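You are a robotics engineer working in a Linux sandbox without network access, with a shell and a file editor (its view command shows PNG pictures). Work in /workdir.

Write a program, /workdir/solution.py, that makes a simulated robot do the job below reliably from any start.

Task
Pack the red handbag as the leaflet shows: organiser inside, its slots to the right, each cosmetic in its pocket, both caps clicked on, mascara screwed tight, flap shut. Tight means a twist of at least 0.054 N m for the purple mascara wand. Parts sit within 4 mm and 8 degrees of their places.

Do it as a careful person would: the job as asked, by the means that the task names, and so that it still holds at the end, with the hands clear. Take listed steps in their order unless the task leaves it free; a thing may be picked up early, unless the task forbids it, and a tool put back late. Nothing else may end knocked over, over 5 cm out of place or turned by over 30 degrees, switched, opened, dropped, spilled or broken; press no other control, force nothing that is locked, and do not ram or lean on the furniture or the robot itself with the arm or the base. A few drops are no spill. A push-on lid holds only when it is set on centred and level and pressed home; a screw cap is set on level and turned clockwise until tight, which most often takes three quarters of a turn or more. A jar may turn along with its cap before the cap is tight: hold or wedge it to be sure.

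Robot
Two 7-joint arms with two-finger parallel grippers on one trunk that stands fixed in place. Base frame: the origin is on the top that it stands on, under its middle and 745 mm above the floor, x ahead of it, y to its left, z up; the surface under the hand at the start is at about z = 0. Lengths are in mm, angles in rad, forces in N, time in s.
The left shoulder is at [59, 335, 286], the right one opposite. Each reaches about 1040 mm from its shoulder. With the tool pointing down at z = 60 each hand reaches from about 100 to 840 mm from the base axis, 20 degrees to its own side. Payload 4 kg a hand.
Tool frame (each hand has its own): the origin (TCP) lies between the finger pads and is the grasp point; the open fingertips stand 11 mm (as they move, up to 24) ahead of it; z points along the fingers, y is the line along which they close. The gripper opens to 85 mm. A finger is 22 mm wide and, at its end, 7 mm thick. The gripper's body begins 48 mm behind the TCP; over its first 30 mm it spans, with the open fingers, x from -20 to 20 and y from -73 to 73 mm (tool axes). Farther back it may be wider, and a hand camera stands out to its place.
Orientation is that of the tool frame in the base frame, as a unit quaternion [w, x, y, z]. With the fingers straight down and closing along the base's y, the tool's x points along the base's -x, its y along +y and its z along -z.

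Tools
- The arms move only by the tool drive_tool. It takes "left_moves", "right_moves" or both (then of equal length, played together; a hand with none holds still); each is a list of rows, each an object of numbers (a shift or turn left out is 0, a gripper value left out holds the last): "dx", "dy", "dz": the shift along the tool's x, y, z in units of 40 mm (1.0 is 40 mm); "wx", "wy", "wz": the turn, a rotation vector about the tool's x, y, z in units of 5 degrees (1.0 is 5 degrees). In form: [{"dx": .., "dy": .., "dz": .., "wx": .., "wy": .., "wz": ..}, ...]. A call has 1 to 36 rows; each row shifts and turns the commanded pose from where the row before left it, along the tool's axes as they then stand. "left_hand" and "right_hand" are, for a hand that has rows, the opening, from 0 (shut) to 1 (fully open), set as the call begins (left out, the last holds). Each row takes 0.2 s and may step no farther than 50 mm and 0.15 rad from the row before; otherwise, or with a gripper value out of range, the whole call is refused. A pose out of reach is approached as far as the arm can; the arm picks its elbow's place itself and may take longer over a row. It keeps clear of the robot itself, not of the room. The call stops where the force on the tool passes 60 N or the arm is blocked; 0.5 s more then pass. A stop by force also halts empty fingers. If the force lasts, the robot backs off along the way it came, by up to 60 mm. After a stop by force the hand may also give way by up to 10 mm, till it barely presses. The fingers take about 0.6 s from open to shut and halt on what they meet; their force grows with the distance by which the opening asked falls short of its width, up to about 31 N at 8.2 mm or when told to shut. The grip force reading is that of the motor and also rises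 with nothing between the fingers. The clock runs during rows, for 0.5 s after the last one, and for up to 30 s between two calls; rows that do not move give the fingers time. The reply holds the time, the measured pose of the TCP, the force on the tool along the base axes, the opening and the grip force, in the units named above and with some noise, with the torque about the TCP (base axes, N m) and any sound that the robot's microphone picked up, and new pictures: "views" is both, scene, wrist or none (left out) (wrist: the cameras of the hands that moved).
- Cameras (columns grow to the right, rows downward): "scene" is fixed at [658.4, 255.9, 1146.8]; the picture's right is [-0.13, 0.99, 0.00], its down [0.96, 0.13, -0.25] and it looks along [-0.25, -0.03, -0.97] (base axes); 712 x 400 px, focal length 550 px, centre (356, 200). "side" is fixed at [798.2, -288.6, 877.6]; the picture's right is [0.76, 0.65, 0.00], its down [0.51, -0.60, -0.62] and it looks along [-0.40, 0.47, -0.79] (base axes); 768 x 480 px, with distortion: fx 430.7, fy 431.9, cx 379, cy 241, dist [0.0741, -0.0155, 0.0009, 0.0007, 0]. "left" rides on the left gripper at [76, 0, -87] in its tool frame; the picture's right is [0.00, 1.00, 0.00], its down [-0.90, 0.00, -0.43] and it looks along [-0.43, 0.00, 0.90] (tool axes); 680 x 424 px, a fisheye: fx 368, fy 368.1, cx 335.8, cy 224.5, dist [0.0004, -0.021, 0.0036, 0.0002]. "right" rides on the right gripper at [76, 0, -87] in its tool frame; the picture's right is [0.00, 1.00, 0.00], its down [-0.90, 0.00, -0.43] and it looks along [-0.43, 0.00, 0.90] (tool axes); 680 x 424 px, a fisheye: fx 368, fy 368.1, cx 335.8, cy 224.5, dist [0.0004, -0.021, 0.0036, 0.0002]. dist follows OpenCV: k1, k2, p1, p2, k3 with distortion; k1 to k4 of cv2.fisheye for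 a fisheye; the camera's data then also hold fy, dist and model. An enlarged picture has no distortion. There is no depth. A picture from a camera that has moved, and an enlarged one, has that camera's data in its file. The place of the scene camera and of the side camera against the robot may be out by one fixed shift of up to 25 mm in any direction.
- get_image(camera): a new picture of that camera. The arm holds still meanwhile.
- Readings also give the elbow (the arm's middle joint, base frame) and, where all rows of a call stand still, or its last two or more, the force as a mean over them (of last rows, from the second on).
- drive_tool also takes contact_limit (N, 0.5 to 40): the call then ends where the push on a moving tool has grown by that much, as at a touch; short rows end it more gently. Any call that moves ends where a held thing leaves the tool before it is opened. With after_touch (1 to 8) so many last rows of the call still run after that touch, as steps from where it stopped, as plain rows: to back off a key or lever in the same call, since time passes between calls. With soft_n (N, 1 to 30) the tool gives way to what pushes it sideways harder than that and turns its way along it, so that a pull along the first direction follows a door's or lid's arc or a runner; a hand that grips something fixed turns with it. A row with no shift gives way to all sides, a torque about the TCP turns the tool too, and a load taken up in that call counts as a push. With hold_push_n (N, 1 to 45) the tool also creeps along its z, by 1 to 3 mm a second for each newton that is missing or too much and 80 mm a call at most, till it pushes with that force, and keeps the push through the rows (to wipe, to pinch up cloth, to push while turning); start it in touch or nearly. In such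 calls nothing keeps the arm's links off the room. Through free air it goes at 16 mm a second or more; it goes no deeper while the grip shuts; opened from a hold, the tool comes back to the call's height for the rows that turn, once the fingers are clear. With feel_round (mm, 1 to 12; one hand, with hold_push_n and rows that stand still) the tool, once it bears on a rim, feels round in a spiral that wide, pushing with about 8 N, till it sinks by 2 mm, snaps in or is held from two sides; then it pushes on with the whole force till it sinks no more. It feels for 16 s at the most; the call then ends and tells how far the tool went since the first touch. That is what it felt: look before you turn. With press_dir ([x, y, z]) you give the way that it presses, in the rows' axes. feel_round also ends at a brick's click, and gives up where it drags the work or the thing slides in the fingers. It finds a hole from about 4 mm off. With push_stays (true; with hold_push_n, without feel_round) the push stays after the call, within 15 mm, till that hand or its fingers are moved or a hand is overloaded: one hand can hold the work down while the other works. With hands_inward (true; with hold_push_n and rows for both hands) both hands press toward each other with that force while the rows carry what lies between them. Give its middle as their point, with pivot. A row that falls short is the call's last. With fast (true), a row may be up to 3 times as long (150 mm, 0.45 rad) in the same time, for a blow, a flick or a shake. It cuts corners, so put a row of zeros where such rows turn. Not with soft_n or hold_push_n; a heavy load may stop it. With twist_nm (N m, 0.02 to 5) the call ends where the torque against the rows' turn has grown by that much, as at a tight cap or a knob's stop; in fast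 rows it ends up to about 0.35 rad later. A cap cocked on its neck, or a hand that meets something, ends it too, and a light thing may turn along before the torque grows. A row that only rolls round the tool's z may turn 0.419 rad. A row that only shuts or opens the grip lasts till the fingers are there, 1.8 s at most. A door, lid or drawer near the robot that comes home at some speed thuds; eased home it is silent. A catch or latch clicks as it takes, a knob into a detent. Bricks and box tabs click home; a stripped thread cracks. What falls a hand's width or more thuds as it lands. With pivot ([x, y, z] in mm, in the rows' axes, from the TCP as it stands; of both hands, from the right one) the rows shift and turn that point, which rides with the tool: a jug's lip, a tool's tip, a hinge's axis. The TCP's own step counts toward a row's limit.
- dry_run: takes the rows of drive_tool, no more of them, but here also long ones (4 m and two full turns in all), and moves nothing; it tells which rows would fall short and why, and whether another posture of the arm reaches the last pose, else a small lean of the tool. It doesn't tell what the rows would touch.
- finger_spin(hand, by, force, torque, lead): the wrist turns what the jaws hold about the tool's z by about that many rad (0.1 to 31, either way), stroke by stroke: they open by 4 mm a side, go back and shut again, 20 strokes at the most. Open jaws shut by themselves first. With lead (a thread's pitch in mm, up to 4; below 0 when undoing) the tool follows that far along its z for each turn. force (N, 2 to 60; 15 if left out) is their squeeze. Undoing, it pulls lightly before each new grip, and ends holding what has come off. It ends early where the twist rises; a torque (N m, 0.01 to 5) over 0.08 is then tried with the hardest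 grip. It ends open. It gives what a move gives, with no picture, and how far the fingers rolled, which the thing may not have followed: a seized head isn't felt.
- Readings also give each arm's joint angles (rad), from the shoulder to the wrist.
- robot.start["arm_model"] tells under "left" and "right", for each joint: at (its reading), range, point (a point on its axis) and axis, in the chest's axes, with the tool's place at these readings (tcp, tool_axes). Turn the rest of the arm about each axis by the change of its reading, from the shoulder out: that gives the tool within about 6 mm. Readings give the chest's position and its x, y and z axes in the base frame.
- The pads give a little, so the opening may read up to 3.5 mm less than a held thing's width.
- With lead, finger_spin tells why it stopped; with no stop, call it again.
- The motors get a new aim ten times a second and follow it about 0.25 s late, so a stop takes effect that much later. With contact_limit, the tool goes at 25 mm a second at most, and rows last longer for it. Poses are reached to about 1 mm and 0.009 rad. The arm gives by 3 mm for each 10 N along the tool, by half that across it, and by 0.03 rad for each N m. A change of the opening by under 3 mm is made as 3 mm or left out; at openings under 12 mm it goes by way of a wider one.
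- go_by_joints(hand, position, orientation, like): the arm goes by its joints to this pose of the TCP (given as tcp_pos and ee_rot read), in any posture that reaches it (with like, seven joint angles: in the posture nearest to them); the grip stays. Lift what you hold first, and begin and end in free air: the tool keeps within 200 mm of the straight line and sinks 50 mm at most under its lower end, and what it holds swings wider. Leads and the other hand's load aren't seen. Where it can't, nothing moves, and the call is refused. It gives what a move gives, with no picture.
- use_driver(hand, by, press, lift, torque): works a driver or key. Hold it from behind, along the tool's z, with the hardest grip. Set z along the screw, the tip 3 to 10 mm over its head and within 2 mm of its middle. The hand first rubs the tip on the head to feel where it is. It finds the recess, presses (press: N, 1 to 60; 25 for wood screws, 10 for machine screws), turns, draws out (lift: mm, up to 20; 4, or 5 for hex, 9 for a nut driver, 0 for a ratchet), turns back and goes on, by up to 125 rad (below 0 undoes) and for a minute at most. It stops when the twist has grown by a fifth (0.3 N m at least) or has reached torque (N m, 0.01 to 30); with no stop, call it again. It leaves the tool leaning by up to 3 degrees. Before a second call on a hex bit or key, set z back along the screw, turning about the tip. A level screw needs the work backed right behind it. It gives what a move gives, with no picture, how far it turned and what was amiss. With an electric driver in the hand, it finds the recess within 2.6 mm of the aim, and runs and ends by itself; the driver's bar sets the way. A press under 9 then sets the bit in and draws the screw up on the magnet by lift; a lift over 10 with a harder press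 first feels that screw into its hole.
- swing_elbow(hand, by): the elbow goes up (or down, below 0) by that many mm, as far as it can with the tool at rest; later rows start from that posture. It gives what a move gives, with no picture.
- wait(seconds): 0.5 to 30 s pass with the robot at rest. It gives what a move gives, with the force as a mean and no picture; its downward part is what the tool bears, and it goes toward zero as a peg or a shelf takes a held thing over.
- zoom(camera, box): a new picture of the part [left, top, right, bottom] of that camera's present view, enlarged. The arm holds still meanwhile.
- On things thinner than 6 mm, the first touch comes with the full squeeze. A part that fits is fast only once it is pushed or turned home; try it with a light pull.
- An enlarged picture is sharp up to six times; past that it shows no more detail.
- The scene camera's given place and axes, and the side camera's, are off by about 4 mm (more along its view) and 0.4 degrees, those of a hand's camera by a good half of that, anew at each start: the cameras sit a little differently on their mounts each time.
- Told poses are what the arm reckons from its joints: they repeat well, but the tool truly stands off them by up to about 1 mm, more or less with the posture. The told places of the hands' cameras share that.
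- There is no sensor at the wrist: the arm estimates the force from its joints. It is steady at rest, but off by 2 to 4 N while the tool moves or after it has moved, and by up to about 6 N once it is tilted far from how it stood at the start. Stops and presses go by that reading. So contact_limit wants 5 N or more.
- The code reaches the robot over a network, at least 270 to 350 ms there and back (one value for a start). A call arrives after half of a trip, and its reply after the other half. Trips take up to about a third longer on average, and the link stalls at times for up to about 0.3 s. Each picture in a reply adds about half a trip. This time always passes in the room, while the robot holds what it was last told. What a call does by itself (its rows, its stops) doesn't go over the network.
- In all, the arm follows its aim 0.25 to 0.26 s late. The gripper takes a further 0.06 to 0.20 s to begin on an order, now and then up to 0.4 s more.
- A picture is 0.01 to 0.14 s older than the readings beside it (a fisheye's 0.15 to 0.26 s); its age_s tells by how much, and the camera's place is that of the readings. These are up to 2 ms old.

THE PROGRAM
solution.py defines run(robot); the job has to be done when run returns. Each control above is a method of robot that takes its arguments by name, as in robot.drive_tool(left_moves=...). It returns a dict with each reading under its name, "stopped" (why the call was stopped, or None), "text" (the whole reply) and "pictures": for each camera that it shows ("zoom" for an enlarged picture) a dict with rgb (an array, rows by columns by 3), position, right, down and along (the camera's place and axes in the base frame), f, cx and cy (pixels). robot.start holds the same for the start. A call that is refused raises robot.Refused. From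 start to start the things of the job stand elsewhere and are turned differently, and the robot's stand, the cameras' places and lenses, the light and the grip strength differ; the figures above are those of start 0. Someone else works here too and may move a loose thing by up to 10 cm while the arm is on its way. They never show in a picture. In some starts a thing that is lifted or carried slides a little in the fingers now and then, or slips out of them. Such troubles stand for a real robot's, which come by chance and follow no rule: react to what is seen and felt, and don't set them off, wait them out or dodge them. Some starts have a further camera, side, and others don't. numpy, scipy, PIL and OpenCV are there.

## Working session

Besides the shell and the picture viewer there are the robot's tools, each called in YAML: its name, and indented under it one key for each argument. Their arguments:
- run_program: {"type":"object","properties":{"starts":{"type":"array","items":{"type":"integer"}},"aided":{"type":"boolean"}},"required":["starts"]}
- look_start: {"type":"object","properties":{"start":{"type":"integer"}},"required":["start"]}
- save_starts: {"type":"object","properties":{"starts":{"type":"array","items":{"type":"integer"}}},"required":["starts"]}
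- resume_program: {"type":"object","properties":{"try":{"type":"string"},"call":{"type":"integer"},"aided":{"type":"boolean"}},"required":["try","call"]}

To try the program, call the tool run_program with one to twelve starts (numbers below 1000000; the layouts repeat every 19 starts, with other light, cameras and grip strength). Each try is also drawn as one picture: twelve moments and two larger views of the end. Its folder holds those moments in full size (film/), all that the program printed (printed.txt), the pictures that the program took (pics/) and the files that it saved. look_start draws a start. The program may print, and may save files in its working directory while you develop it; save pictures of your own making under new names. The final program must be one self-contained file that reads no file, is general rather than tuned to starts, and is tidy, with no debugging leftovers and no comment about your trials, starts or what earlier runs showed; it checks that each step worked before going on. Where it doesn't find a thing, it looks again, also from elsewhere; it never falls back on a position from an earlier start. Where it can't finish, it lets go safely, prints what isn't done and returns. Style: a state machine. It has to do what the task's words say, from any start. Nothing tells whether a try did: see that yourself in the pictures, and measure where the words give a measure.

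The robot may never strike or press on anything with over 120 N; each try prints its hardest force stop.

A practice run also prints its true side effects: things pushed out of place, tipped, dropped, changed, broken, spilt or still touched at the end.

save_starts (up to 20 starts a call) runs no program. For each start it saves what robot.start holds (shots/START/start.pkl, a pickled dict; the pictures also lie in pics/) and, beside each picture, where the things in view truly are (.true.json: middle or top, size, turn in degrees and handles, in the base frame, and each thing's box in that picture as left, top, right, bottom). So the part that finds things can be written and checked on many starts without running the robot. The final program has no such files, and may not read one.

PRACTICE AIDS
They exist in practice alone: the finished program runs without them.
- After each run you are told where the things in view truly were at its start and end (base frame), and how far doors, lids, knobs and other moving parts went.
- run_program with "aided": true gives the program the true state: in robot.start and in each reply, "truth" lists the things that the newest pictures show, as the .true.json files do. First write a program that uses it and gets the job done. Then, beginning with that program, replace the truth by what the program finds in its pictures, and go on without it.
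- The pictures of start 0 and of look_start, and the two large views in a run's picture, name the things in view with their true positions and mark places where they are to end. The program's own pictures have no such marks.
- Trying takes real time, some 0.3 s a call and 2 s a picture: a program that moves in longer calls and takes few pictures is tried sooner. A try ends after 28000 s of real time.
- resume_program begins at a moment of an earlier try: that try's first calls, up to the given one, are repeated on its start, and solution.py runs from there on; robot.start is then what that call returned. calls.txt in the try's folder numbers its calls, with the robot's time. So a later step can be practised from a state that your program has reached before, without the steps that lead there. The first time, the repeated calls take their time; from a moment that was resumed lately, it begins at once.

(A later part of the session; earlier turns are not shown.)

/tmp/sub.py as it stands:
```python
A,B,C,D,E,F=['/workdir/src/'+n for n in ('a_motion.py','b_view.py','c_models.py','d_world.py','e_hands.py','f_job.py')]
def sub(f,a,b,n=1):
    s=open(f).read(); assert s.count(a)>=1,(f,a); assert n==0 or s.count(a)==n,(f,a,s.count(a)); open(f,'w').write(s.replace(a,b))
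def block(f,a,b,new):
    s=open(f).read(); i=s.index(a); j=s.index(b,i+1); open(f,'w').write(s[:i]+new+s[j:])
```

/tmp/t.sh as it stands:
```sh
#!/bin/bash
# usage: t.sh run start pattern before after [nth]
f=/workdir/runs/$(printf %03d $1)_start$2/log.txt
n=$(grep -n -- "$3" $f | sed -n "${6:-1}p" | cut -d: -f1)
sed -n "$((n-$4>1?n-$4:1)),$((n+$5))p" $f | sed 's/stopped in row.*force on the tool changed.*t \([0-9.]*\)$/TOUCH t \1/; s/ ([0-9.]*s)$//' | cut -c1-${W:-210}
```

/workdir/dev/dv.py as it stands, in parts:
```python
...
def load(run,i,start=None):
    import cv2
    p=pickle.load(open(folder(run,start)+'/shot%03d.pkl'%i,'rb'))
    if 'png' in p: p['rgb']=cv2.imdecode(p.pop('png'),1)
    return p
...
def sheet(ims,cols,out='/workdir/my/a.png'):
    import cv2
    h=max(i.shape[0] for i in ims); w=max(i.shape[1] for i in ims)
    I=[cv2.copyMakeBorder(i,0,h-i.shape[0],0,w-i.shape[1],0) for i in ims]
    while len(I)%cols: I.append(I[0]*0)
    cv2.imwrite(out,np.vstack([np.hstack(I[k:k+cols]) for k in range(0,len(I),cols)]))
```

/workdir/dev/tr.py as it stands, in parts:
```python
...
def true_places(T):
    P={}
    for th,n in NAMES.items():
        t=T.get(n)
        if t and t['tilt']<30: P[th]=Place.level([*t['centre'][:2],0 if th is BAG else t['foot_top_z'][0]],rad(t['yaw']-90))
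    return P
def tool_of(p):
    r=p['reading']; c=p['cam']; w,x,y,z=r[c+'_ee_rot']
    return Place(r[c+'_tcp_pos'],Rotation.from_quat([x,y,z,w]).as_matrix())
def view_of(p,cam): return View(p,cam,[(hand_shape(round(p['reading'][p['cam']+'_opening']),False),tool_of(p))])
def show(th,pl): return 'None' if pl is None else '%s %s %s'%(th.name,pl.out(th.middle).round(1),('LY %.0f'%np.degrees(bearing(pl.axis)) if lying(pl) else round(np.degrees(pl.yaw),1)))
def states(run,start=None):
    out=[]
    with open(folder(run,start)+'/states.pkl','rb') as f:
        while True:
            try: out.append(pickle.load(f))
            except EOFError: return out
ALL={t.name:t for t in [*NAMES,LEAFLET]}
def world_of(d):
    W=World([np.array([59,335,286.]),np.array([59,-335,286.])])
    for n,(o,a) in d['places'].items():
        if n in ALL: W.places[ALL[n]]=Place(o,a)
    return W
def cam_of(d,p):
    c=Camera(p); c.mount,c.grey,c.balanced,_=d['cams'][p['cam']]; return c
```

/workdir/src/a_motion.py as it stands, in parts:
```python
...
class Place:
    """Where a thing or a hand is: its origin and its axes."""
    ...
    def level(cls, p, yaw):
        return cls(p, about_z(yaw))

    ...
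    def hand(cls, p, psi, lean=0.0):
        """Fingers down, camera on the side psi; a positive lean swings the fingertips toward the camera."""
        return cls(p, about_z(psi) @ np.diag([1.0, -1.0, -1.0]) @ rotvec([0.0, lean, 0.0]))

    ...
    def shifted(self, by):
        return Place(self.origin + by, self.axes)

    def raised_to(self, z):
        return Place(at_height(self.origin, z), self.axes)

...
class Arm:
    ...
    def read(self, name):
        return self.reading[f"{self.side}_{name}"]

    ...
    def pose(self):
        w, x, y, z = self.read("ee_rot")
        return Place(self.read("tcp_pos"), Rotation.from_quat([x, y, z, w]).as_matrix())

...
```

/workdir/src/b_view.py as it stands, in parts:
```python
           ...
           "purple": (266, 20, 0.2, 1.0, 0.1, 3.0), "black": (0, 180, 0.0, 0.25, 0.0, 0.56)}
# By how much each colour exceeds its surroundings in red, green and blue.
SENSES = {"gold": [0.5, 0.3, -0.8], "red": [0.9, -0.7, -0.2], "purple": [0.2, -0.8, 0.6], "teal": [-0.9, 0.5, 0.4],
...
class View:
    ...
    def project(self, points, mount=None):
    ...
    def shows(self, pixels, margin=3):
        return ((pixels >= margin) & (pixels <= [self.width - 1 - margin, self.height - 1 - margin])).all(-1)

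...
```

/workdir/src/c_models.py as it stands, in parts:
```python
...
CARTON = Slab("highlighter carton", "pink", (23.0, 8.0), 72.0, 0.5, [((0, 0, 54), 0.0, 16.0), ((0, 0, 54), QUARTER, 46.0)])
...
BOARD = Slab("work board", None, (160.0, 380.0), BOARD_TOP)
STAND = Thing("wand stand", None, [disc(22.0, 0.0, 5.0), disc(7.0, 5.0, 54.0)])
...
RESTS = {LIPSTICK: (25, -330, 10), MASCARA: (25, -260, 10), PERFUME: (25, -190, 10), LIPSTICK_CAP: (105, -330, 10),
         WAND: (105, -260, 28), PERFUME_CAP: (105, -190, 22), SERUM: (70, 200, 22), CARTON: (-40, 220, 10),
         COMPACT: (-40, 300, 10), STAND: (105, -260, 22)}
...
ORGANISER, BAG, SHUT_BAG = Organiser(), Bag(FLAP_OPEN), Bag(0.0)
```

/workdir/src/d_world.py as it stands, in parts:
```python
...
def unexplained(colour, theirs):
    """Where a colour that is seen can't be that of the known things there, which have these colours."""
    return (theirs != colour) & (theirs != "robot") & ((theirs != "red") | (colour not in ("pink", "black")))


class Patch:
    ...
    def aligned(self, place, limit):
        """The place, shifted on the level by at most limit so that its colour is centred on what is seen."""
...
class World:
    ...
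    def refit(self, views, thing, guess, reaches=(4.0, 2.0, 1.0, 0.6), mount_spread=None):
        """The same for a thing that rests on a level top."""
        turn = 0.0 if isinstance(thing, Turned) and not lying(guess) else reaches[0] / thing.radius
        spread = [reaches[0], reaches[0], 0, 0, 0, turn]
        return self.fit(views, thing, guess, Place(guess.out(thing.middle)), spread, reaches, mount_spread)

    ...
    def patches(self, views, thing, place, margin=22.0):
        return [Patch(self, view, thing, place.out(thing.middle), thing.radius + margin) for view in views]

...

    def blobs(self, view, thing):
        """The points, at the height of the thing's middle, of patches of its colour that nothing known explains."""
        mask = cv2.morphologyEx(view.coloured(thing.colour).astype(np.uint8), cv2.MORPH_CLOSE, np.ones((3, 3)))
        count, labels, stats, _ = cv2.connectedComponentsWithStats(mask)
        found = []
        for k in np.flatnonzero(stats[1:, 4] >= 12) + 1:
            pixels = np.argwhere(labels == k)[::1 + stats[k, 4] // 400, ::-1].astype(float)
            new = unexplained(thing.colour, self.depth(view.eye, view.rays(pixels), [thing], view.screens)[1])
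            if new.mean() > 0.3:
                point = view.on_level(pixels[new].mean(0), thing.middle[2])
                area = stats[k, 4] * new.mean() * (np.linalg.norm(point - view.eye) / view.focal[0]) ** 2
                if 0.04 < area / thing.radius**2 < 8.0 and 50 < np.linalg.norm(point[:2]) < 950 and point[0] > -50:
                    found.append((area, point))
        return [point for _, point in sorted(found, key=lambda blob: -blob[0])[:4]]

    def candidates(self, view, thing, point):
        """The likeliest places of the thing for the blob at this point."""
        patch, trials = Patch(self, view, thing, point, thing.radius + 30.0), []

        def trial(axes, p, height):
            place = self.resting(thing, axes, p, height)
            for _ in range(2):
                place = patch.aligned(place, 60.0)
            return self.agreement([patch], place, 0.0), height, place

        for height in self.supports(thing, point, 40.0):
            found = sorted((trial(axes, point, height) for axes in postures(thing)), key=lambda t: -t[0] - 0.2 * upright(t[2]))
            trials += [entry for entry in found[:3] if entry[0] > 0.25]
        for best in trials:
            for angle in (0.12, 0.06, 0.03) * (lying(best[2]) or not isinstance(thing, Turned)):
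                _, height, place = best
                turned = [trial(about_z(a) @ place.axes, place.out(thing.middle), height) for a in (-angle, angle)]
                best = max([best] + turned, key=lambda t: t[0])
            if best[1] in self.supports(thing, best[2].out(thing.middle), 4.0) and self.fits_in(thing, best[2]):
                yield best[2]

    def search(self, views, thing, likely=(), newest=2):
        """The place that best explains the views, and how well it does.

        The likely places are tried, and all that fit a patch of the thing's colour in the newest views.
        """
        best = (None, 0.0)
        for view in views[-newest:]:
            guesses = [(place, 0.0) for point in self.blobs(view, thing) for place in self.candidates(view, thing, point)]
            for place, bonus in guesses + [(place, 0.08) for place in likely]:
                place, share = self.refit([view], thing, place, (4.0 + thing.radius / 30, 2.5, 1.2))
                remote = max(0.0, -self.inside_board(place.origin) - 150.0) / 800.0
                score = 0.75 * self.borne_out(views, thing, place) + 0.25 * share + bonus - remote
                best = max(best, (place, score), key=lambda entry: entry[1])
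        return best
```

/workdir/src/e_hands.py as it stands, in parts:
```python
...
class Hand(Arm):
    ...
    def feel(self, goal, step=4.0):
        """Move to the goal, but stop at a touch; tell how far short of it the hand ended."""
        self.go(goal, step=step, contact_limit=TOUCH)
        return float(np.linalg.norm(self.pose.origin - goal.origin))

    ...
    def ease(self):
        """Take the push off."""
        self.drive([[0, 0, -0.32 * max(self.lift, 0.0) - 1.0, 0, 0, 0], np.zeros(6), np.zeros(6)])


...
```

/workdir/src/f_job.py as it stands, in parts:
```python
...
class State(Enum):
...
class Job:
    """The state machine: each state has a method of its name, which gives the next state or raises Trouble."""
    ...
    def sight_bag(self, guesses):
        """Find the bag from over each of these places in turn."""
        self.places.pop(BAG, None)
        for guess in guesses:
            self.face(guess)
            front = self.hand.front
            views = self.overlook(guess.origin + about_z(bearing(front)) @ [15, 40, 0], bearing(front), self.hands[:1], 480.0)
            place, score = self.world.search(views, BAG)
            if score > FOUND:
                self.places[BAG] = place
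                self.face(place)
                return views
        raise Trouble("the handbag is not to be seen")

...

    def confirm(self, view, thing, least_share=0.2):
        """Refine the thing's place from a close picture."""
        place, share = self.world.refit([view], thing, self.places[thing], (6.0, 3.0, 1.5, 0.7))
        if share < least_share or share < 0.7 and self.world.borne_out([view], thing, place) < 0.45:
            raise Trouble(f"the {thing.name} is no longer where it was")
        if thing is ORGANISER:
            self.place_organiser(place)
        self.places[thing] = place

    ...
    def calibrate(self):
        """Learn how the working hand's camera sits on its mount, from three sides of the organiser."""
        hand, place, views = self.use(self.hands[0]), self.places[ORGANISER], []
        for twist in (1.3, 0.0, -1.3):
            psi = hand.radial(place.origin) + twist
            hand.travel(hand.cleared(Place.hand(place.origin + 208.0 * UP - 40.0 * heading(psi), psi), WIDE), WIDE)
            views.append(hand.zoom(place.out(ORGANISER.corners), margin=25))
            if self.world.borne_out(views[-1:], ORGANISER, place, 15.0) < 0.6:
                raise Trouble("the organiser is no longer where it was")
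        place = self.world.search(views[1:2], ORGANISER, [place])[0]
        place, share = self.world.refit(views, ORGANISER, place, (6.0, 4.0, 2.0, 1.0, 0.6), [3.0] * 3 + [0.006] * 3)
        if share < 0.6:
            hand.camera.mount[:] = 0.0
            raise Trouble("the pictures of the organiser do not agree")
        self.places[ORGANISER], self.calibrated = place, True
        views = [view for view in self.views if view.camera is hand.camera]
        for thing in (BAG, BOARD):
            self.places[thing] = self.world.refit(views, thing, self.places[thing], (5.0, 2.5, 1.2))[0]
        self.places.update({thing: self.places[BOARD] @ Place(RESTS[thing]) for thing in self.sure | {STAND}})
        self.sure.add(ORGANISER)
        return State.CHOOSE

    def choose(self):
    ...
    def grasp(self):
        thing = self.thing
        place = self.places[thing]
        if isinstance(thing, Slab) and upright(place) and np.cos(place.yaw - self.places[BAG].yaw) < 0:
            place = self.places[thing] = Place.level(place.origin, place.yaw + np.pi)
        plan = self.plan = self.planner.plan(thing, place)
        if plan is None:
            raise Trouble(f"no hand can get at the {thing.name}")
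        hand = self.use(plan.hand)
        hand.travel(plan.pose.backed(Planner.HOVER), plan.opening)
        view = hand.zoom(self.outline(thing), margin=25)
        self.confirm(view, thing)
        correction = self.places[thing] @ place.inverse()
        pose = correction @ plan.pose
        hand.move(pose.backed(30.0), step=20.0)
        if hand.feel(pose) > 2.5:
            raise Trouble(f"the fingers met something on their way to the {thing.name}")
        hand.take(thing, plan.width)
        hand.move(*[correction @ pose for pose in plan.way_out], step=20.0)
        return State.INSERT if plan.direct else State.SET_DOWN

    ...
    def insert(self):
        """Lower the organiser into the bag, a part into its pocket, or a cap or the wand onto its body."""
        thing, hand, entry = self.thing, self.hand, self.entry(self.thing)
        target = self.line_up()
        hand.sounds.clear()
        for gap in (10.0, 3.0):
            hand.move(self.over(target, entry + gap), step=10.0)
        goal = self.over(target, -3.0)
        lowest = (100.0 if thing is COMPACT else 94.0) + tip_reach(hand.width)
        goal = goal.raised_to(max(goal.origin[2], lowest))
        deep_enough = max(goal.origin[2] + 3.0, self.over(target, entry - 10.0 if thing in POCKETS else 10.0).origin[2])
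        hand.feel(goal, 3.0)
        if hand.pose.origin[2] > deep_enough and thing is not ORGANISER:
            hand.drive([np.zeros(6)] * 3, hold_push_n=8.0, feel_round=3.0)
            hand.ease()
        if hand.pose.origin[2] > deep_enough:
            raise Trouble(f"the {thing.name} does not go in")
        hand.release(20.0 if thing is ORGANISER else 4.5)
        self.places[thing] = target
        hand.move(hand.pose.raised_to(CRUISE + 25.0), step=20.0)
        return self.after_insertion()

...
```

```bash
cd /workdir; W=190 /tmp/t.sh 45 82 TROUBLE 34 42 | sed 's/ E \[[^]]*\]//'
```

```text
    NEAR organiser 7
 #317 drive l 8  [354.1, 411.3, 174.7] F [-1.1, -1.0, 0.4] op 0.0   t 618.0
 #318 drive l 5  [354.5, 409.6, 128.1] F [0.0, 1.2, 0.8] op 0.0   t 619.9
 #319 drive l 8 {'contact_limit': 6.0} [354.4, 411.6, 118.9] F [-0.7, 0.7, 1.9] op 0.0 TOUCH t 622.3
    NEAR flap 11
 #320 drive l 5  [354.4, 411.5, 174.0] F [0.0, -0.4, -0.6] op 0.0   t 624.2
== CHOOSE blusher compact call 320 t 624.2
== GRASP highlighter carton call 320 t 624.2
    plan highlighter carton left cost 0.00 direct True tcp [312. 533.  88.] psi -4 axis [ 0.  0. -1.] open 30 out 1 landing None
 #321 drive l 2  [354.7, 411.3, 189.0] F [-1.1, -0.4, -1.1] op 0.0   t 625.9
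 #322 drive l 16 {'left_hand': 0.35} [312.1, 534.0, 189.6] F [0.1, -1.4, 1.4] op 30.0   t 630.1
 #323 drive l 2  [312.1, 532.2, 158.3] F [0.2, -0.6, 2.4] op 30.0   t 631.3
 #324 shot 46 left 
    refit highlighter carton [311.1 534.5  46. ] -3.7 share 0.93 moved [-1.   1.6  0. ] TRUE [312.0, 535.0, 46.0] 86.0 t0 ov059
 #325 drive l 4  [311.0, 534.2, 117.2] F [0.0, 1.5, 2.4] op 30.0   t 633.6
 #326 drive l 9 {'contact_limit': 6.0} [311.8, 533.9, 88.2] F [-0.8, -0.4, 0.1] op 30.0   t 636.4
 #327 drive l 1 {'left_hand': 0.0} [311.8, 533.9, 87.7] F [-0.3, -0.2, 0.1] op 15.9   t 638.0
 #328 drive l 9  [310.5, 535.0, 227.7] F [-1.1, -0.5, 0.4] op 15.9   t 640.7
== INSERT highlighter carton call 328 t 640.7
 #329 drive l 2  [310.5, 534.7, 242.9] F [0.0, 0.8, -0.3] op 15.6   t 642.0
 #330 drive l 5  [352.7, 378.4, 242.0] F [-2.0, 1.9, 0.4] op 15.6   t 644.0
 #331 drive l 2  [352.8, 378.2, 228.3] F [-0.6, 0.5, 1.1] op 15.6   t 645.2
 #332 shot 47 left 
    hold highlighter carton shift [-0.4  0.4  0. ] turn [0.2 0.  0. ] share 0.86 agree 0.70  true-old(tool) [ 1.1  0.6 -0.4] tilt 0 ov060
    refit organiser [347.6 309.4  78. ] -3.9 share 0.74 moved [-0.1 -0.6  0. ] TRUE [348.0, 310.0, 78.0] 86.0 t0 ov061
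 #333 drive l 5  [353.4, 377.9, 160.1] F [-0.4, 0.3, 0.7] op 15.6   t 648.0
 #334 shot 48 left 
    hold highlighter carton shift [ 0.2 -0.4  0. ] turn [ 0.2  0.  -0. ] share 0.88 agree 0.68  true-old(tool) [ 1.6 -0.1 -0.6] tilt 1 ov062
    refit organiser [347.7 309.9  78. ] -3.8 share 0.63 moved [0.1 0.4 0. ] TRUE [348.0, 310.0, 78.0] 86.0 t0 ov063
 #335 drive l 2  [353.0, 379.4, 150.8] F [-1.6, -0.7, 0.4] op 15.6   t 650.1
 #336 drive l 2  [353.9, 378.6, 143.8] F [-1.3, -0.7, 0.9] op 15.6   t 651.4
 #337 drive l 10 {'contact_limit': 6.0} [354.1, 378.8, 140.5] F [-1.1, 0.0, 2.4] op 15.6 TOUCH t 653.0
 #338 drive l 3 {'hold_push_n': 8.0, 'feel_round': 3.0} [351.4, 378.9, 133.4] F [-0.6, -1.3, 2.1] op 15.6  the left tool went since the first touch: [-2.9, 0.1, -6.6] t 670
 #339 drive l 3  [351.0, 378.9, 135.9] F [-0.8, -0.4, -0.2] op 15.6   t 672.1
!! TROUBLE the highlighter carton does not go in
== RECOVER highlighter carton call 339 t 672.1
 #340 drive l 7  [351.2, 378.9, 228.0] F [-1.2, -0.5, -0.7] op 15.6   t 674.3
 #341 drive l 2  [351.0, 378.8, 242.8] F [-0.8, 0.4, -1.7] op 15.6   t 675.8
 #342 drive l 7  [326.1, 375.8, 373.9] F [-1.2, 1.1, -1.1] op 15.6   t 678.4
 #343 shot 49 left 
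    search handbag -> handbag [299.2 330.5 120.6] -3.7 0.58 TRUE [347.0, 312.0, 80.0] 86.0 t0
    refit organiser [351.5 324.4  78. ] -4.6 share 0.54 moved [ 2.2 -1.9  0. ] TRUE [351.0, 309.0, 78.0] 85.0 t0 ov064
== INSERT highlighter carton call 343 t 678.4
 #344 drive l 7  [357.2, 393.0, 242.3] F [0.3, -0.2, -0.3] op 15.6   t 682.0
 #345 drive l 2  [358.7, 393.8, 227.5] F [-0.5, -1.2, -0.1] op 15.6   t 683.4
 #346 shot 50 left 
    hold highlighter carton shift [ 5.3  0.7 -0.1] turn [-0.5  5.4  0.1] share 0.89 agree 0.74 SLID true-old(tool) [ 3.2  0.6 -1.2] tilt 5 ov065
    refit organiser [351.7 325.2  78. ] -4.6 share 0.17 moved [0.1 0.8 0. ] TRUE [351.0, 309.0, 78.0] 85.0 t0 ov066
!! TROUBLE the organiser is no longer where it was
== RECOVER highlighter carton call 346 t 683.4
 #347 drive l 4  [358.7, 393.6, 230.0] F [0.2, -0.9, -1.4] op 15.6   t 686.0
 #348 drive l 2  [358.6, 393.5, 244.8] F [-0.5, -0.4, -1.5] op 15.6   t 687.4
 #349 drive l 7  [327.0, 391.7, 374.1] F [-1.2, 0.7, -0.7] op 15.6   t 690.0
 #350 shot 51 left 
    search handbag -> handbag [300.3 341.4 120.6] -3.8 0.56 TRUE [347.0, 312.0, 80.0] 86.0 t0
    refit organiser [352.8 331.8  78. ] -4.9 share 0.47 moved [ 0.2 -3.4  0. ] TRUE [351.0, 309.0, 78.0] 85.0 t0 ov067
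== INSERT highlighter carton call 350 t 690.0
 #351 drive l 8  [361.6, 401.1, 242.3] F [-0.4, 0.4, 0.6] op 15.6   t 693.9
 #352 drive l 2  [361.2, 399.8, 227.9] F [-0.3, 0.1, 1.8] op 15.6   t 695.1
 #353 shot 52 left 
    hold highlighter carton shift [-0.1  0.   0. ] turn [-0.1  0.1  0. ] share 0.80 agree 0.71  true-old(tool) [ 0.6 -0.2 -0.8] tilt 0 ov068
    refit organiser [352.6 332.4  78. ] -4.6 share 0.23 moved [-0.2  0.6  0. ] TRUE [351.0, 309.0, 78.0] 85.0 t0 ov069
    borne_out organiser 0.43
!! TROUBLE the organiser is no longer where it was
== RECOVER highlighter carton call 353 t 695.1
 #354 drive l 2  [361.0, 400.2, 242.8] F [-0.2, -0.1, -1.9] op 15.6   t 697.5
 #355 drive l 7  [322.8, 390.5, 374.6] F [-1.3, 0.2, -1.1] op 15.6   t 700.0
 #356 shot 53 left 
    search handbag -> handbag [276.4 325.1 120.6] -20.3 0.42 TRUE [347.0, 312.0, 80.0] 86.0 t0
 #357 drive l 3  [315.7, 375.8, 374.1] F [-0.2, 0.5, -1.7] op 15.6   t 702.6
 #358 shot 54 left 
    search handbag -> handbag [300.  339.6 120.6] -3.7 0.54 TRUE [347.0, 312.0, 80.0] 86.0 t0
!! TROUBLE the handbag is not to be seen
== RECOVER highlighter carton call 358 t 702.6
 #359 drive l 3  [323.1, 391.0, 373.6] F [-1.6, -2.0, 0.4] op 15.6   t 705.2
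 #360 shot 55 left 
    search handbag -> handbag [296.2 339.2 120.6] 0.9 0.42 TRUE [347.0, 312.0, 80.0] 86.0 t0
```

```bash
cd /workdir; cat /tmp/sh.py; cat > /tmp/c3.py <<'E'
exec(open('/workdir/dev/tr.py').read())
ims=[cv2.imread('runs/045_start82/ov%03d.jpg'%k) for k in (62,63,64)]
p=load(45,49,82); ims.append(p['rgb'][...,::-1].copy())
ims=[cv2.resize(i,None,fx=680/max(i.shape[1],i.shape[0]*1.4),fy=680/max(i.shape[1],i.shape[0]*1.4),interpolation=cv2.INTER_AREA) for i in ims]
sheet(ims,2)
E
python3 /tmp/c3.py
```

```text
import sys,cv2; sys.path.insert(0,'/workdir/dev')
from dv import *
a=sys.argv[1].split(':'); d=folder(int(a[0]),a[1] if len(a)>1 else None)
ims=[cv2.imread(d+'/ov%03d.jpg'%int(i)) for i in sys.argv[3:]]
c=int(sys.argv[2]); w=1500//c
sheet([cv2.resize(i,None,fx=min(w/i.shape[1],700/i.shape[0]),fy=min(w/i.shape[1],700/i.shape[0]),interpolation=cv2.INTER_AREA) for i in ims],c)
```

View /workdir/my/a.png

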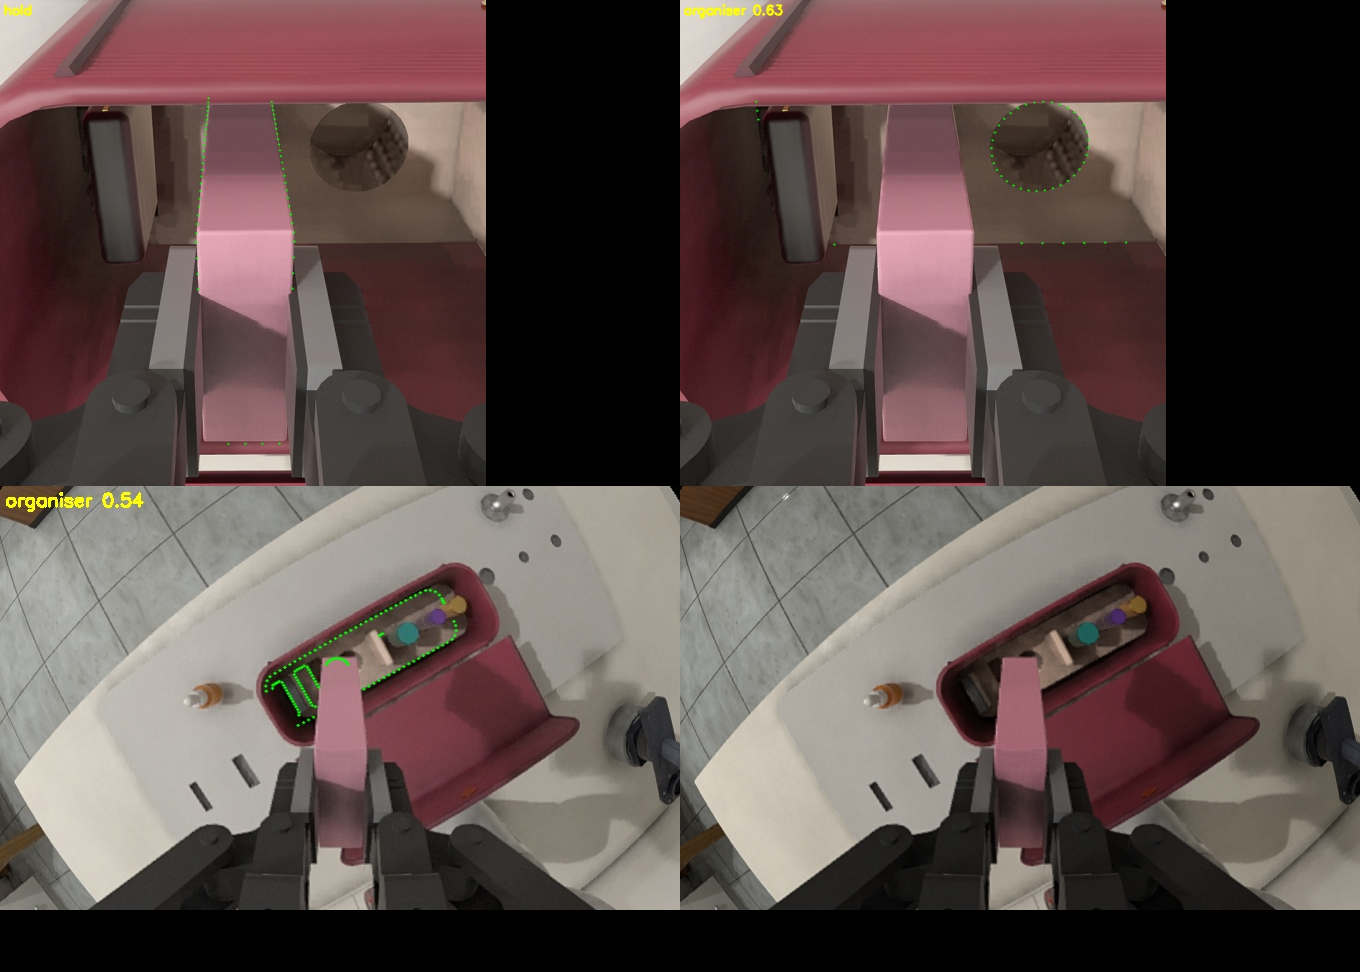

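```bash
cd /workdir; cat > /tmp/s3.py <<'E'
import re,glob,sys,collections
n=collections.Counter()
for d in sorted(sum([glob.glob('runs/%s_start*'%r) for r in sys.argv[1:]],[])):
    L=open(d+'/log.txt').read().split('\n'); st=None
    for i,l in enumerate(L):
        m=re.match(r'== (\w+) (.*) call',l)
        if m:
            st=(m[1],m[2]); n[m[2]]+=m[1]=='INSERT'
        if 'feel_round' in l: print(d[5:],st[1],l.split('touch:')[-1].split(' t ')[0] if 'touch:' in l else l[-90:], 'FAIL' if 'TROUBLE' in ''.join(L[i:i+4]) else '')
print(n)
E
python3 /tmp/s3.py 034 037 041 045
```

```text
034_start3 lipstick cap  [-0.3, 0.2, -0.6] | heard: snap | stopped in row 3 (left hand): it sank and bears again, or is held from two sides; the commanded pose is now the measured one 
034_start3 highlighter carton  [-3.3, -0.9, -27.3] | stopped in row 3 (left hand): it sank and bears again, or is held from two sides; the commanded pose is now the measured one 
037_start35 mascara  [-3.5, -1.1, -4.0] 
037_start45 lipstick cap  [0.0, 0.4, -0.5] | heard: snap | stopped in row 3 (left hand): it sank and bears again, or is held from two sides; the commanded pose is now the measured one 
041_start35 lipstick cap  [0.2, 0.0, 0.0] | heard: snap | stopped in row 3 (left hand): it sank and bears again, or is held from two sides; the commanded pose is now the measured one 
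045_start76 highlighter carton  [3.1, 0.2, 0.1] 
045_start80 lipstick cap  [-2.4, 0.8, -0.2] | heard: snap | stopped in row 3 (left hand): it sank and bears again, or is held from two sides; the commanded pose is now the measured one 
045_start82 highlighter carton  [-2.9, 0.1, -6.6] FAIL
045_start85 lipstick cap  [-0.8, -0.3, -20.1] | heard: snap | stopped in row 3 (left hand): it sank and bears again, or is held from two sides; the commanded pose is now the measured one 
Counter({'organiser': 35, 'perfume': 35, 'mascara': 34, 'lipstick': 34, 'perfume cap': 34, 'highlighter carton': 34, 'lipstick cap': 32, 'mascara wand': 32, 'blusher compact': 32, 'serum': 31, 'None': 0})
```

```bash
cd /workdir; for k in 1 2 3 5 6 7 8 9 10; do W=170 /tmp/t.sh 45 80 TROUBLE 3 0 $k | grep -v "shot\|TROUB\|drive"; done; W=170 /tmp/t.sh 45 86 TROUBLE 9 0 | grep -v "shot\|drive"; grep "refit organiser" runs/045_start86/log.txt | head -3;  grep "refit organiser" runs/045_start80/log.txt | head -2; python3 - <<'E'
exec(open('/workdir/dev/tr.py').read())
for s in (80,86,82,81): print(s,[d['cams']['left'][:3] for d in states(45,s)][-1])
E
```

```text
    refit perfume [362.4 137.9  50. ] -1.6 share 0.12 moved [0.9 1.4 0. ] TRUE [352.0, 137.0, 50.0] 88.0 t0 ov009
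    refit mascara [360.1  66.   41. ] -1.6 share 0.00 moved [ 0.5 -0.6  0. ] TRUE [350.0, 67.0, 41.0] 88.0 t0 ov017
    refit mascara [480.   99.4  53. ] 0.0 share 0.00 moved [0. 0. 0.] TRUE [350.0, 67.0, 41.0] 88.0 t0 ov021
    refit perfume cap [439.8 134.7  35. ] -1.6 share 0.00 moved [-1.8  0.4  0. ] TRUE [432.0, 134.0, 35.0] 88.0 t0 ov044
    refit lipstick cap [273.8  28.3  43. ] -141.6 share 0.00 moved [ 0.3 -0.6  0. ] TRUE [279.0, 23.0, 43.0] -52.0 t0 ov059
    refit mascara wand [439.5  64.2  69.5] -1.6 share 0.00 moved [-0.1 -0.1  0. ] TRUE [430.0, 64.0, 70.0] 88.0 t0 ov069
    refit blusher compact [309.8 628.2  40. ] -1.5 share 0.00 moved [-0.4  0.   0. ] TRUE [303.0, 629.0, 40.0] 88.0 t0 ov081
    refit blusher compact [309.6 628.5  40. ] -1.9 share 0.00 moved [-0.7 -0.   0. ] TRUE [303.0, 629.0, 40.0] 88.0 t0 ov082
    refit blusher compact [309.9 628.2  40. ] -1.4 share 0.00 moved [-0.5 -0.1  0. ] TRUE [303.0, 629.0, 40.0] 88.0 t0 ov083
    borne_out organiser 0.79
    borne_out organiser 0.79
    borne_out organiser 0.82
    search organiser -> organiser [179.8  89.1  72. ] 134.1 0.73 TRUE [178.0, 87.0, 72.0] 44.0 t0
    refit organiser [181.3  89.6  72. ] 134.1 share 0.28 moved [1.4 0.6 0. ] TRUE [178.0, 87.0, 72.0] 44.0 t0 ov001
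!! TROUBLE the pictures of the organiser do not agree
    refit organiser [181.3  89.6  72. ] 134.1 share 0.28 moved [1.4 0.6 0. ] TRUE [178.0, 87.0, 72.0] 44.0 t0 ov001 (0.1s)
    refit organiser [177.5  86.2  72. ] -45.9 share 0.84 moved [0.4 0.7 0. ] TRUE [178.0, 87.0, 72.0] 44.0 t0 ov002 (0.1s)
    refit organiser [177.8  86.4  72. ] -46.0 share 0.92 moved [0.3 0.2 0. ] TRUE [178.0, 87.0, 72.0] 44.0 t0 ov005 (0.0s)
    refit organiser [230.2  72.9  72. ] -1.6 share 0.84 moved [-5.2  1.6  0. ] TRUE [230.0, 73.0, 72.0] 88.0 t0 ov001 (0.1s)
    refit organiser [230.5  73.   72. ] -1.6 share 0.86 moved [0.3 0.1 0. ] TRUE [230.0, 73.0, 72.0] 88.0 t0 ov004 (0.0s)
80 (array([3.44, 1.9 , 3.74, 0.  , 0.  , 0.  ]), array([151.13, 143.25, 134.65], dtype=float32), True)
86 (array([-1.3 , -0.09,  2.39, -0.  , -0.  , -0.  ]), array([197.69, 187.97, 171.53], dtype=float32), True)
82 (array([-1.79, -0.87, -2.37, -0.  ,  0.  ,  0.  ]), array([160.46, 153.83, 147.83], dtype=float32), True)
81 (array([-1.1 , -1.63, -0.98, -0.01,  0.  , -0.  ]), array([171.76, 159.38, 149.79], dtype=float32), True)
```

```bash
cd /workdir; grep -v "drive\|swing" runs/045_start80/log.txt | sed -n 1,50p | cut -c1-170; grep -h "refit work board" runs/04[15]*/log.txt | awk '{print}' | sed 's/ *refit work board//; s/ov.*//' | paste - - | cut -c1-200
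```

```text
== SURVEY organiser call 0 t 0.0
 #4 shot 0 side 
    search handbag -> handbag [262.7 315.4 120.6] -1.8 0.96 TRUE [343.0, 327.0, 80.0] 88.0 t0 (0.7s)
 #5 shot 1 scene 
    search handbag -> handbag [280.3 320.7 120.6] -1.7 0.95 TRUE [343.0, 327.0, 80.0] 88.0 t0 (0.9s)
 #7 go_by l 0  [313.2, 363.4, 366.3] F [-1.7, 1.5, 1.7] op 85.0 E [-47, 232, 681]   t 21.8
 #9 shot 2 left 
    search handbag -> handbag [299.7 326.7 120.6] -1.6 0.88 TRUE [343.0, 327.0, 80.0] 88.0 t0 (0.3s)
 #11 shot 3 left 
 #13 shot 4 left 
    refit work board [340.8 329.4  11. ] -1.6 share 0.39 moved [1.1 3.9 0. ] TRUE [333.0, 328.0, 11.0] 88.0 t0 ov000 (0.1s)
    borne_out perfume 0.73 (0.0s)
    borne_out mascara 0.76 (0.0s)
    borne_out lipstick 0.00 (0.0s)
    borne_out perfume cap 0.91 (0.0s)
    borne_out lipstick cap 0.00 (0.0s)
    borne_out mascara wand 0.76 (0.0s)
    borne_out blusher compact 0.58 (0.0s)
    borne_out highlighter carton 0.74 (0.0s)
    borne_out serum 0.63 (0.0s)
    search organiser -> organiser [233.8  75.4  72. ] -1.7 0.89 TRUE [230.0, 73.0, 72.0] 88.0 t0 (0.9s)
    search lipstick -> lipstick [554.3  49.5   9.5] LY -6 0.73 TRUE [546.0, 50.0, 9.0] 87.0 t90 (3.0s)
    search lipstick cap -> lipstick cap [536.8 -71.2   9.5] LY -72 0.89 TRUE [530.0, -73.0, 10.0] -127.0 t90 (0.7s)
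    search lipstick -> lipstick [554.3  49.5   9.5] LY -6 0.73 TRUE [546.0, 50.0, 9.0] 87.0 t90 (1.9s)
== CALIBRATE organiser call 13 t 31.2
 #15 shot 5 left 
    borne_out organiser 0.80 (0.0s)
 #17 shot 6 left 
    borne_out organiser 0.81 (0.0s)
 #19 shot 7 left 
    borne_out organiser 0.83 (0.0s)
    search organiser -> organiser [235.4  71.3  72. ] -1.7 0.80 TRUE [230.0, 73.0, 72.0] 88.0 t0 (0.3s)
    refit organiser [230.2  72.9  72. ] -1.6 share 0.84 moved [-5.2  1.6  0. ] TRUE [230.0, 73.0, 72.0] 88.0 t0 ov001 (0.1s)
    refit handbag [296.5 327.7 120.6] -1.6 share 0.55 moved [-3.3  1.1  0. ] TRUE [343.0, 327.0, 80.0] 88.0 t0 ov002 (0.0s)
    refit work board [341.9 327.1  11. ] -1.6 share 0.62 moved [ 1.  -2.3  0. ] TRUE [333.0, 328.0, 11.0] 88.0 t0 ov003 (0.1s)
== CHOOSE organiser call 19 t 49.7
== GRASP organiser call 19 t 49.7
    plan organiser left cost 0.00 direct True tcp [230.  73. 118.] psi -2 axis [ 0.  0. -1.] open 24 out 1 landing None (0.2s)
 #21 shot 8 left 
    refit organiser [230.5  73.   72. ] -1.6 share 0.86 moved [0.3 0.1 0. ] TRUE [230.0, 73.0, 72.0] 88.0 t0 ov004 (0.0s)
== INSERT organiser call 25 t 64.7
 #29 shot 9 left 
    hold organiser shift [ 0.1  0.1 -0.1] turn [ 0.1 -0.3 -0.1] share 0.97 agree 0.90  true-old(tool) [-0.4 -1.  -0.5] tilt 0 ov005 (0.2s)
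    refit handbag [294.8 328.2 120.6] -1.7 share 0.74 moved [-1.7  0.4  0. ] TRUE [343.0, 327.0, 80.0] 88.0 t0 ov006 (0.0s)
== CHECK organiser call 36 t 88.9
== CENTRE organiser call 36 t 88.9
 #39 shot 10 left 
    refit handbag [294.9 328.8 120.6] -1.6 share 0.72 moved [0.  0.7 0. ] TRUE [343.0, 327.0, 80.0] 88.0 t0 ov007 (0.0s)
    refit organiser [345.8 326.7  78. ] -1.8 share 0.97 moved [1.1 0.  0. ] TRUE [345.0, 327.0, 78.0] 88.0 t0 ov008 (0.0s)
== CHOOSE organiser call 39 t 93.4
 [347.2 289.3  11. ] -0.8 share 0.44 m	 [346.6 290.   11. ] -1.2 share 0.60 m
 [432.8 199.2  11. ] -46.1 share 0.58 m	 [430.4 199.2  11. ] -46.1 share 0.57 m
 [350.8 289.3  11. ] -0.2 share 0.74 m	 [351.6 289.8  11. ] -0.1 share 0.64 m
 [348.5 287.4  11. ] 0.2 share 0.54 m	 [350.6 289.5  11. ] 0.1 share 0.53 m
 [366.1 330.2  11. ] -0.8 share 0.54 m	 [366.1 329.1  11. ] -0.9 share 0.73 m
 [301.7 306.   11. ] 2.1 share 0.59 m	 [305.6 305.3  11. ] 2.0 share 0.68 m
 [344.3 294.6  11. ] -1.5 share 0.40 m	 [343.6 293.7  11. ] -1.5 share 0.66 m
 [338.1 290.1  11. ] -0.6 share 0.53 m	 [338.  287.4  11. ] -0.7 share 0.76 m
 [350.7 289.5  11. ] 0.1 share 0.75 m	 [350.3 289.2  11. ] 0.0 share 0.84 m
 [346.9 291.   11. ] -0.0 share 0.63 m	 [346.9 293.6  11. ] 0.1 share 0.86 m
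 [367.7 303.4  11. ] -1.2 share 0.46 m	 [364.5 303.6  11. ] -1.2 share 0.77 m
 [355.2 312.1  11. ] 0.4 share 0.65 m	 [354.  314.7  11. ] 0.3 share 0.59 m
 [338.9 329.   11. ] -1.9 share 0.59 m	 [336.6 328.4  11. ] -2.0 share 0.74 m
 [340.8 329.4  11. ] -1.6 share 0.39 m	 [341.9 327.1  11. ] -1.6 share 0.62 m
 [352.8 295.3  11. ] 1.6 share 0.77 m	 [357.1 297.1  11. ] 1.5 share 0.81 m
 [333.5 309.6  11. ] -3.8 share 0.43 m	 [337.2 310.7  11. ] -3.9 share 0.63 m
 [345.7 299.9  11. ] -2.3 share 0.72 m	 [345.5 301.7  11. ] -2.3 share 0.81 m
 [335.9 308.9  11. ] -3.9 share 0.58 m	 [333.5 308.6  11. ] -3.9 share 0.67 m
 [302.  308.4  11. ] -1.0 share 0.62 m	 [302.5 306.   11. ] -1.0 share 0.82 m
 [428.8 195.3  11. ] -45.8 share 0.54 m	 [429.  196.6  11. ] -45.9 share 0.79 m
```

```bash
cd /workdir; cat > /tmp/e3.py <<'E'
exec(open('/tmp/sub.py').read())
sub(D,'''((theirs != "red") | (colour not in ("pink", "black")))''','''(theirs != LOOKALIKES.get(colour, colour))''')
sub(B,'''# By how much each colour exceeds''','''LOOKALIKES = {"pink": "red", "black": "red", "red": "pink"}
# By how much each colour exceeds''')
sub(D,'''                yield best[2]
''','''                yield best[2]
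                if thing is ORGANISER:
                    yield best[2] @ Place.level(np.zeros(3), np.pi)
''')
sub(D,'''            for place, bonus in guesses + [(place, 0.08) for place in likely]:
''','''            guesses += [(guess, 0.08) for place in likely for guess in (place, self.centred(view, thing, place))]
            for place, bonus in guesses:
''')
sub(D,'''    def blobs(self, view, thing):''','''    def centred(self, view, thing, place):
        """The place, shifted by a little onto the thing's colour."""
        return self.patches([view], thing, place)[0].aligned(place, 12.0)

    def blobs(self, view, thing):''')
sub(F,'''            place, score = self.world.search(views, BAG)
''','''            place, score = self.world.search(views, BAG, [guess] * self.calibrated)
''')
sub(F,'''        self.places.update({thing: self.places[BOARD] @ Place(RESTS[thing]) for thing in self.sure | {STAND}})
        self.sure.add(ORGANISER)
        return State.CHOOSE
''','''        self.settle_board(views)
        self.sure.add(ORGANISER)
        return State.CHOOSE
''')
sub(F,'''    def confirm(self, view''','''    def settle_board(self, views):
        """Correct the board's place by the things that stand in its places, and theirs by the board's."""
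        board, shifts = self.places[BOARD], []
        for thing, view in ((thing, view) for thing in self.sure for view in views):
            rest = board @ Place(RESTS[thing])
            place, share = self.world.refit([view], thing, self.world.centred(view, thing, rest))
            if share > 0.5:
                shifts.append(place.origin - rest.origin)
        if len(shifts) > 2:
            board = self.places[BOARD] = board.shifted(np.median(shifts, 0))
        self.places.update({thing: board @ Place(RESTS[thing]) for thing in self.sure | {STAND}})

    def confirm(self, view''')
sub(F,'''        self.confirm(view, thing)
        correction''','''        self.confirm(view, thing, 0.5 if thing is ORGANISER else 0.2)
        correction''')
sub(F,'''            hand.ease()
        if hand.pose.origin[2] > deep_enough:
''','''            hand.ease()
            hand.feel(hand.pose.raised_to(goal.origin[2]), 3.0)
        if hand.pose.origin[2] > deep_enough:
''')
E
python3 /tmp/e3.py
cat > /tmp/b1.py <<'E'
exec(open('/workdir/dev/tr.py').read())
import time
class J: pass
for f in sorted(glob.glob('runs/04[15]_start*')):
    run,s=int(f[5:8]),int(f.split('start')[1]); S=states(run,s)
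    d=[x for x in S if x['calibrated']][0]; W=world_of(d); cam=None; views=[]; T=None
    for i in range(12):
        p=load(run,i,s)
        if p['cam']!='left' : continue
        if p.get('model')!='fisheye': break
        cam=cam or cam_of(d,p); views.append(view_of(p,cam))
    T={t['name']:t for t in pickle.load(open(f+'/start.pkl','rb'))['truth']}
    j=J(); j.world=W; j.places=W.places; j.sure={ALL[n] for n in d['sure']}-{ORGANISER}
    t=np.array(T['white work board']['centre'][:2]); a=W.places[BOARD].origin[:2]-t; t0=time.time()
    Job.settle_board(j,views); print(run,s,len(views),a.round(1),(W.places[BOARD].origin[:2]-t).round(1),'%.1f'%(time.time()-t0))
E
python3 /tmp/b1.py | paste - -
cat > /tmp/b2.py <<'E'
exec(open('/workdir/dev/tr.py').read())
S=states(45,82); d=[x for x in S if x['state']=='recover'][0]; 
for i in (49,51,53,54,55):
    W=world_of(d); p=load(45,i,82); v=view_of(p,cam_of(d,p)); bag=W.places.pop(BAG); W.places[CARTON]=tool_of(p)@Place(*d['hold'][:2])
    for lk in ([],[bag]):
        pl,sc=W.search([v],BAG,lk); print(i,pl.origin.round(1),round(np.degrees(pl.yaw),1),round(sc,2),end='   ')
    print()
S=states(45,86); d=S[1]; W=world_of(d); 
for i in range(5,9):
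    p=load(45,i,86); v=view_of(p,cam_of(d,p)); pl,sc=W.search([v],ORGANISER,[W.places[ORGANISER]]); print(i,show(ORGANISER,W.places[ORGANISER]),show(ORGANISER,pl),sc)
E
python3 /tmp/b2.py
```

```text
41 35 3 [ 1.6 -2. ] [ 1.7 -0. ] 0.4	41 48 4 [0.4 1.2] [0.9 1.1] 0.6
41 56 3 [ 1.6 -0.2] [ 1.2 -0.1] 0.4	41 70 3 [ 0.6 -0.5] [ 0.7 -1.1] 0.4
41 71 3 [0.1 0.1] [0.1 0.5] 0.5	41 72 3 [ 0.6 -0.7] [1.4 0. ] 0.5
41 73 3 [-1.4  1.7] [-0.8  1.5] 0.4	41 74 3 [0.  0.4] [0.  1.4] 0.7
45 75 4 [ 0.3 -0.8] [ 0.  -0.7] 0.5	45 76 3 [1.9 0.6] [2.4 0.2] 0.5
45 77 3 [ 0.5 -0.4] [ 0.5 -0.7] 0.7	45 78 3 [-2.   0.7] [-0.2  0.9] 0.6
45 79 3 [0.6 0.4] [0.5 0.5] 0.6	45 80 3 [ 8.9 -0.9] [ 1.2 -0.6] 0.5
45 81 3 [-0.9  1.1] [-0.6  1.2] 0.4	45 82 3 [ 0.2 -1.3] [-0.1 -0.6] 0.4
45 83 3 [0.5 0.7] [0.7 0.9] 0.5	45 84 3 [ 0.5 -1.4] [ 0.4 -0.8] 0.6
45 85 3 [1.5 1. ] [1.8 1.5] 0.6	45 86 4 [-1.  -1.4] [-0.7 -1.1] 0.7
49 [348.1 311.8   0. ] -3.7 0.86   49 [348.1 311.8   0. ] -3.7 0.94   
51 [348.5 312.2   0. ] -3.8 0.87   51 [348.5 312.2   0. ] -3.8 0.95   
53 [348.4 312.2   0. ] -3.8 0.85   53 [348.4 312.2   0. ] -3.8 0.93   
54 [348.3 311.8   0. ] -3.8 0.86   54 [348.3 311.8   0. ] -3.7 0.94   
55 [348.6 312.1   0. ] -3.7 0.85   55 [348.6 312.1   0. ] -3.7 0.94   
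5 organiser [178.5  87.5  72. ] 133.8 organiser [178.2  84.5  72. ] -45.8 0.8230588903490211
6 organiser [178.5  87.5  72. ] 133.8 organiser [177.8  84.4  72. ] 134.1 0.7363025282894623
7 organiser [178.5  87.5  72. ] 133.8 organiser [179.8  89.1  72. ] 134.1 0.7251004650608157
8 organiser [178.5  87.5  72. ] 133.8 organiser [177.2  87.   72. ] -46.0 0.7445232358858448
```

```bash
cd /workdir; cat > /tmp/b3.py <<'E'
exec(open('/workdir/dev/tr.py').read())
FL=Place.level(np.zeros(3),np.pi)
for f in sorted(glob.glob('runs/04[15]_start*')):
    run,s=int(f[5:8]),int(f.split('start')[1]); S=states(run,s)
    d=[x for x in S if x['state']=='calibrate'][0]; W=world_of(d); out=[]
    T={t['name']:t for t in pickle.load(open(f+'/start.pkl','rb'))['truth']}; t=true_places(T)[ORGANISER]
    g=W.places[ORGANISER]
    if np.cos(g.yaw-t.yaw)<0: g=g@FL; out.append('FLIPPED')
    z=0
    for i in range(1,14):
        p=load(run,i,s)
        if p['cam']!='left': continue
        z+=p.get('model')!='fisheye'
        if z>3: break
        v=view_of(p,cam_of(d,p))
        if not v.shows(v.project(g.out(ORGANISER.corners))).all(): continue
        r=[W.refit([v],ORGANISER,W.centred(v,ORGANISER,q),(8.,4.,2.5,1.2))[1] for q in (g,g@FL)]
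        out.append('%s%.2f/%.2f'%('z' if z else '',*r))
    print(run,s,*out)
E
python3 /tmp/b3.py
```

```text
41 35 1.00/0.49 0.77/0.31 z0.37/0.19
41 48 0.99/0.38 0.95/0.30 0.94/0.24 z0.74/0.22
41 56 1.00/0.45 1.00/0.29 z0.56/0.28
41 70 0.99/0.33 0.97/0.24 z0.67/0.24 z0.62/0.33
41 71 0.87/0.36 0.77/0.28 z0.66/0.25
41 72 0.80/0.34 0.62/0.25 z0.40/0.23 z0.36/0.21
41 73 0.99/0.49 0.72/0.29 z0.34/0.18
41 74 0.95/0.45 0.83/0.28 z0.67/0.27 z0.50/0.25
45 75 0.94/0.34 0.86/0.31 0.90/0.29 z0.58/0.27
45 76 0.96/0.36 0.95/0.29 z0.56/0.25
45 77 0.68/0.34 0.70/0.29 z0.31/0.19
45 78 0.97/0.36 0.99/0.29 z0.64/0.17
45 79 0.92/0.34 0.99/0.30 z0.72/0.26
45 80 0.82/0.37 0.92/0.33 z0.53/0.24
45 81 0.21/0.27 1.00/0.24 z0.95/0.27
45 82 0.98/0.36 0.91/0.25 z0.68/0.22
45 83 1.00/0.35 0.98/0.25 z0.92/0.26
45 84 0.81/0.34 0.99/0.27 z0.97/0.28
45 85 1.00/0.34 0.98/0.30 z0.64/0.25 z0.54/0.31
45 86 FLIPPED 0.84/0.36 0.85/0.29 0.83/0.27 z0.47/0.22 z0.88/0.36
```

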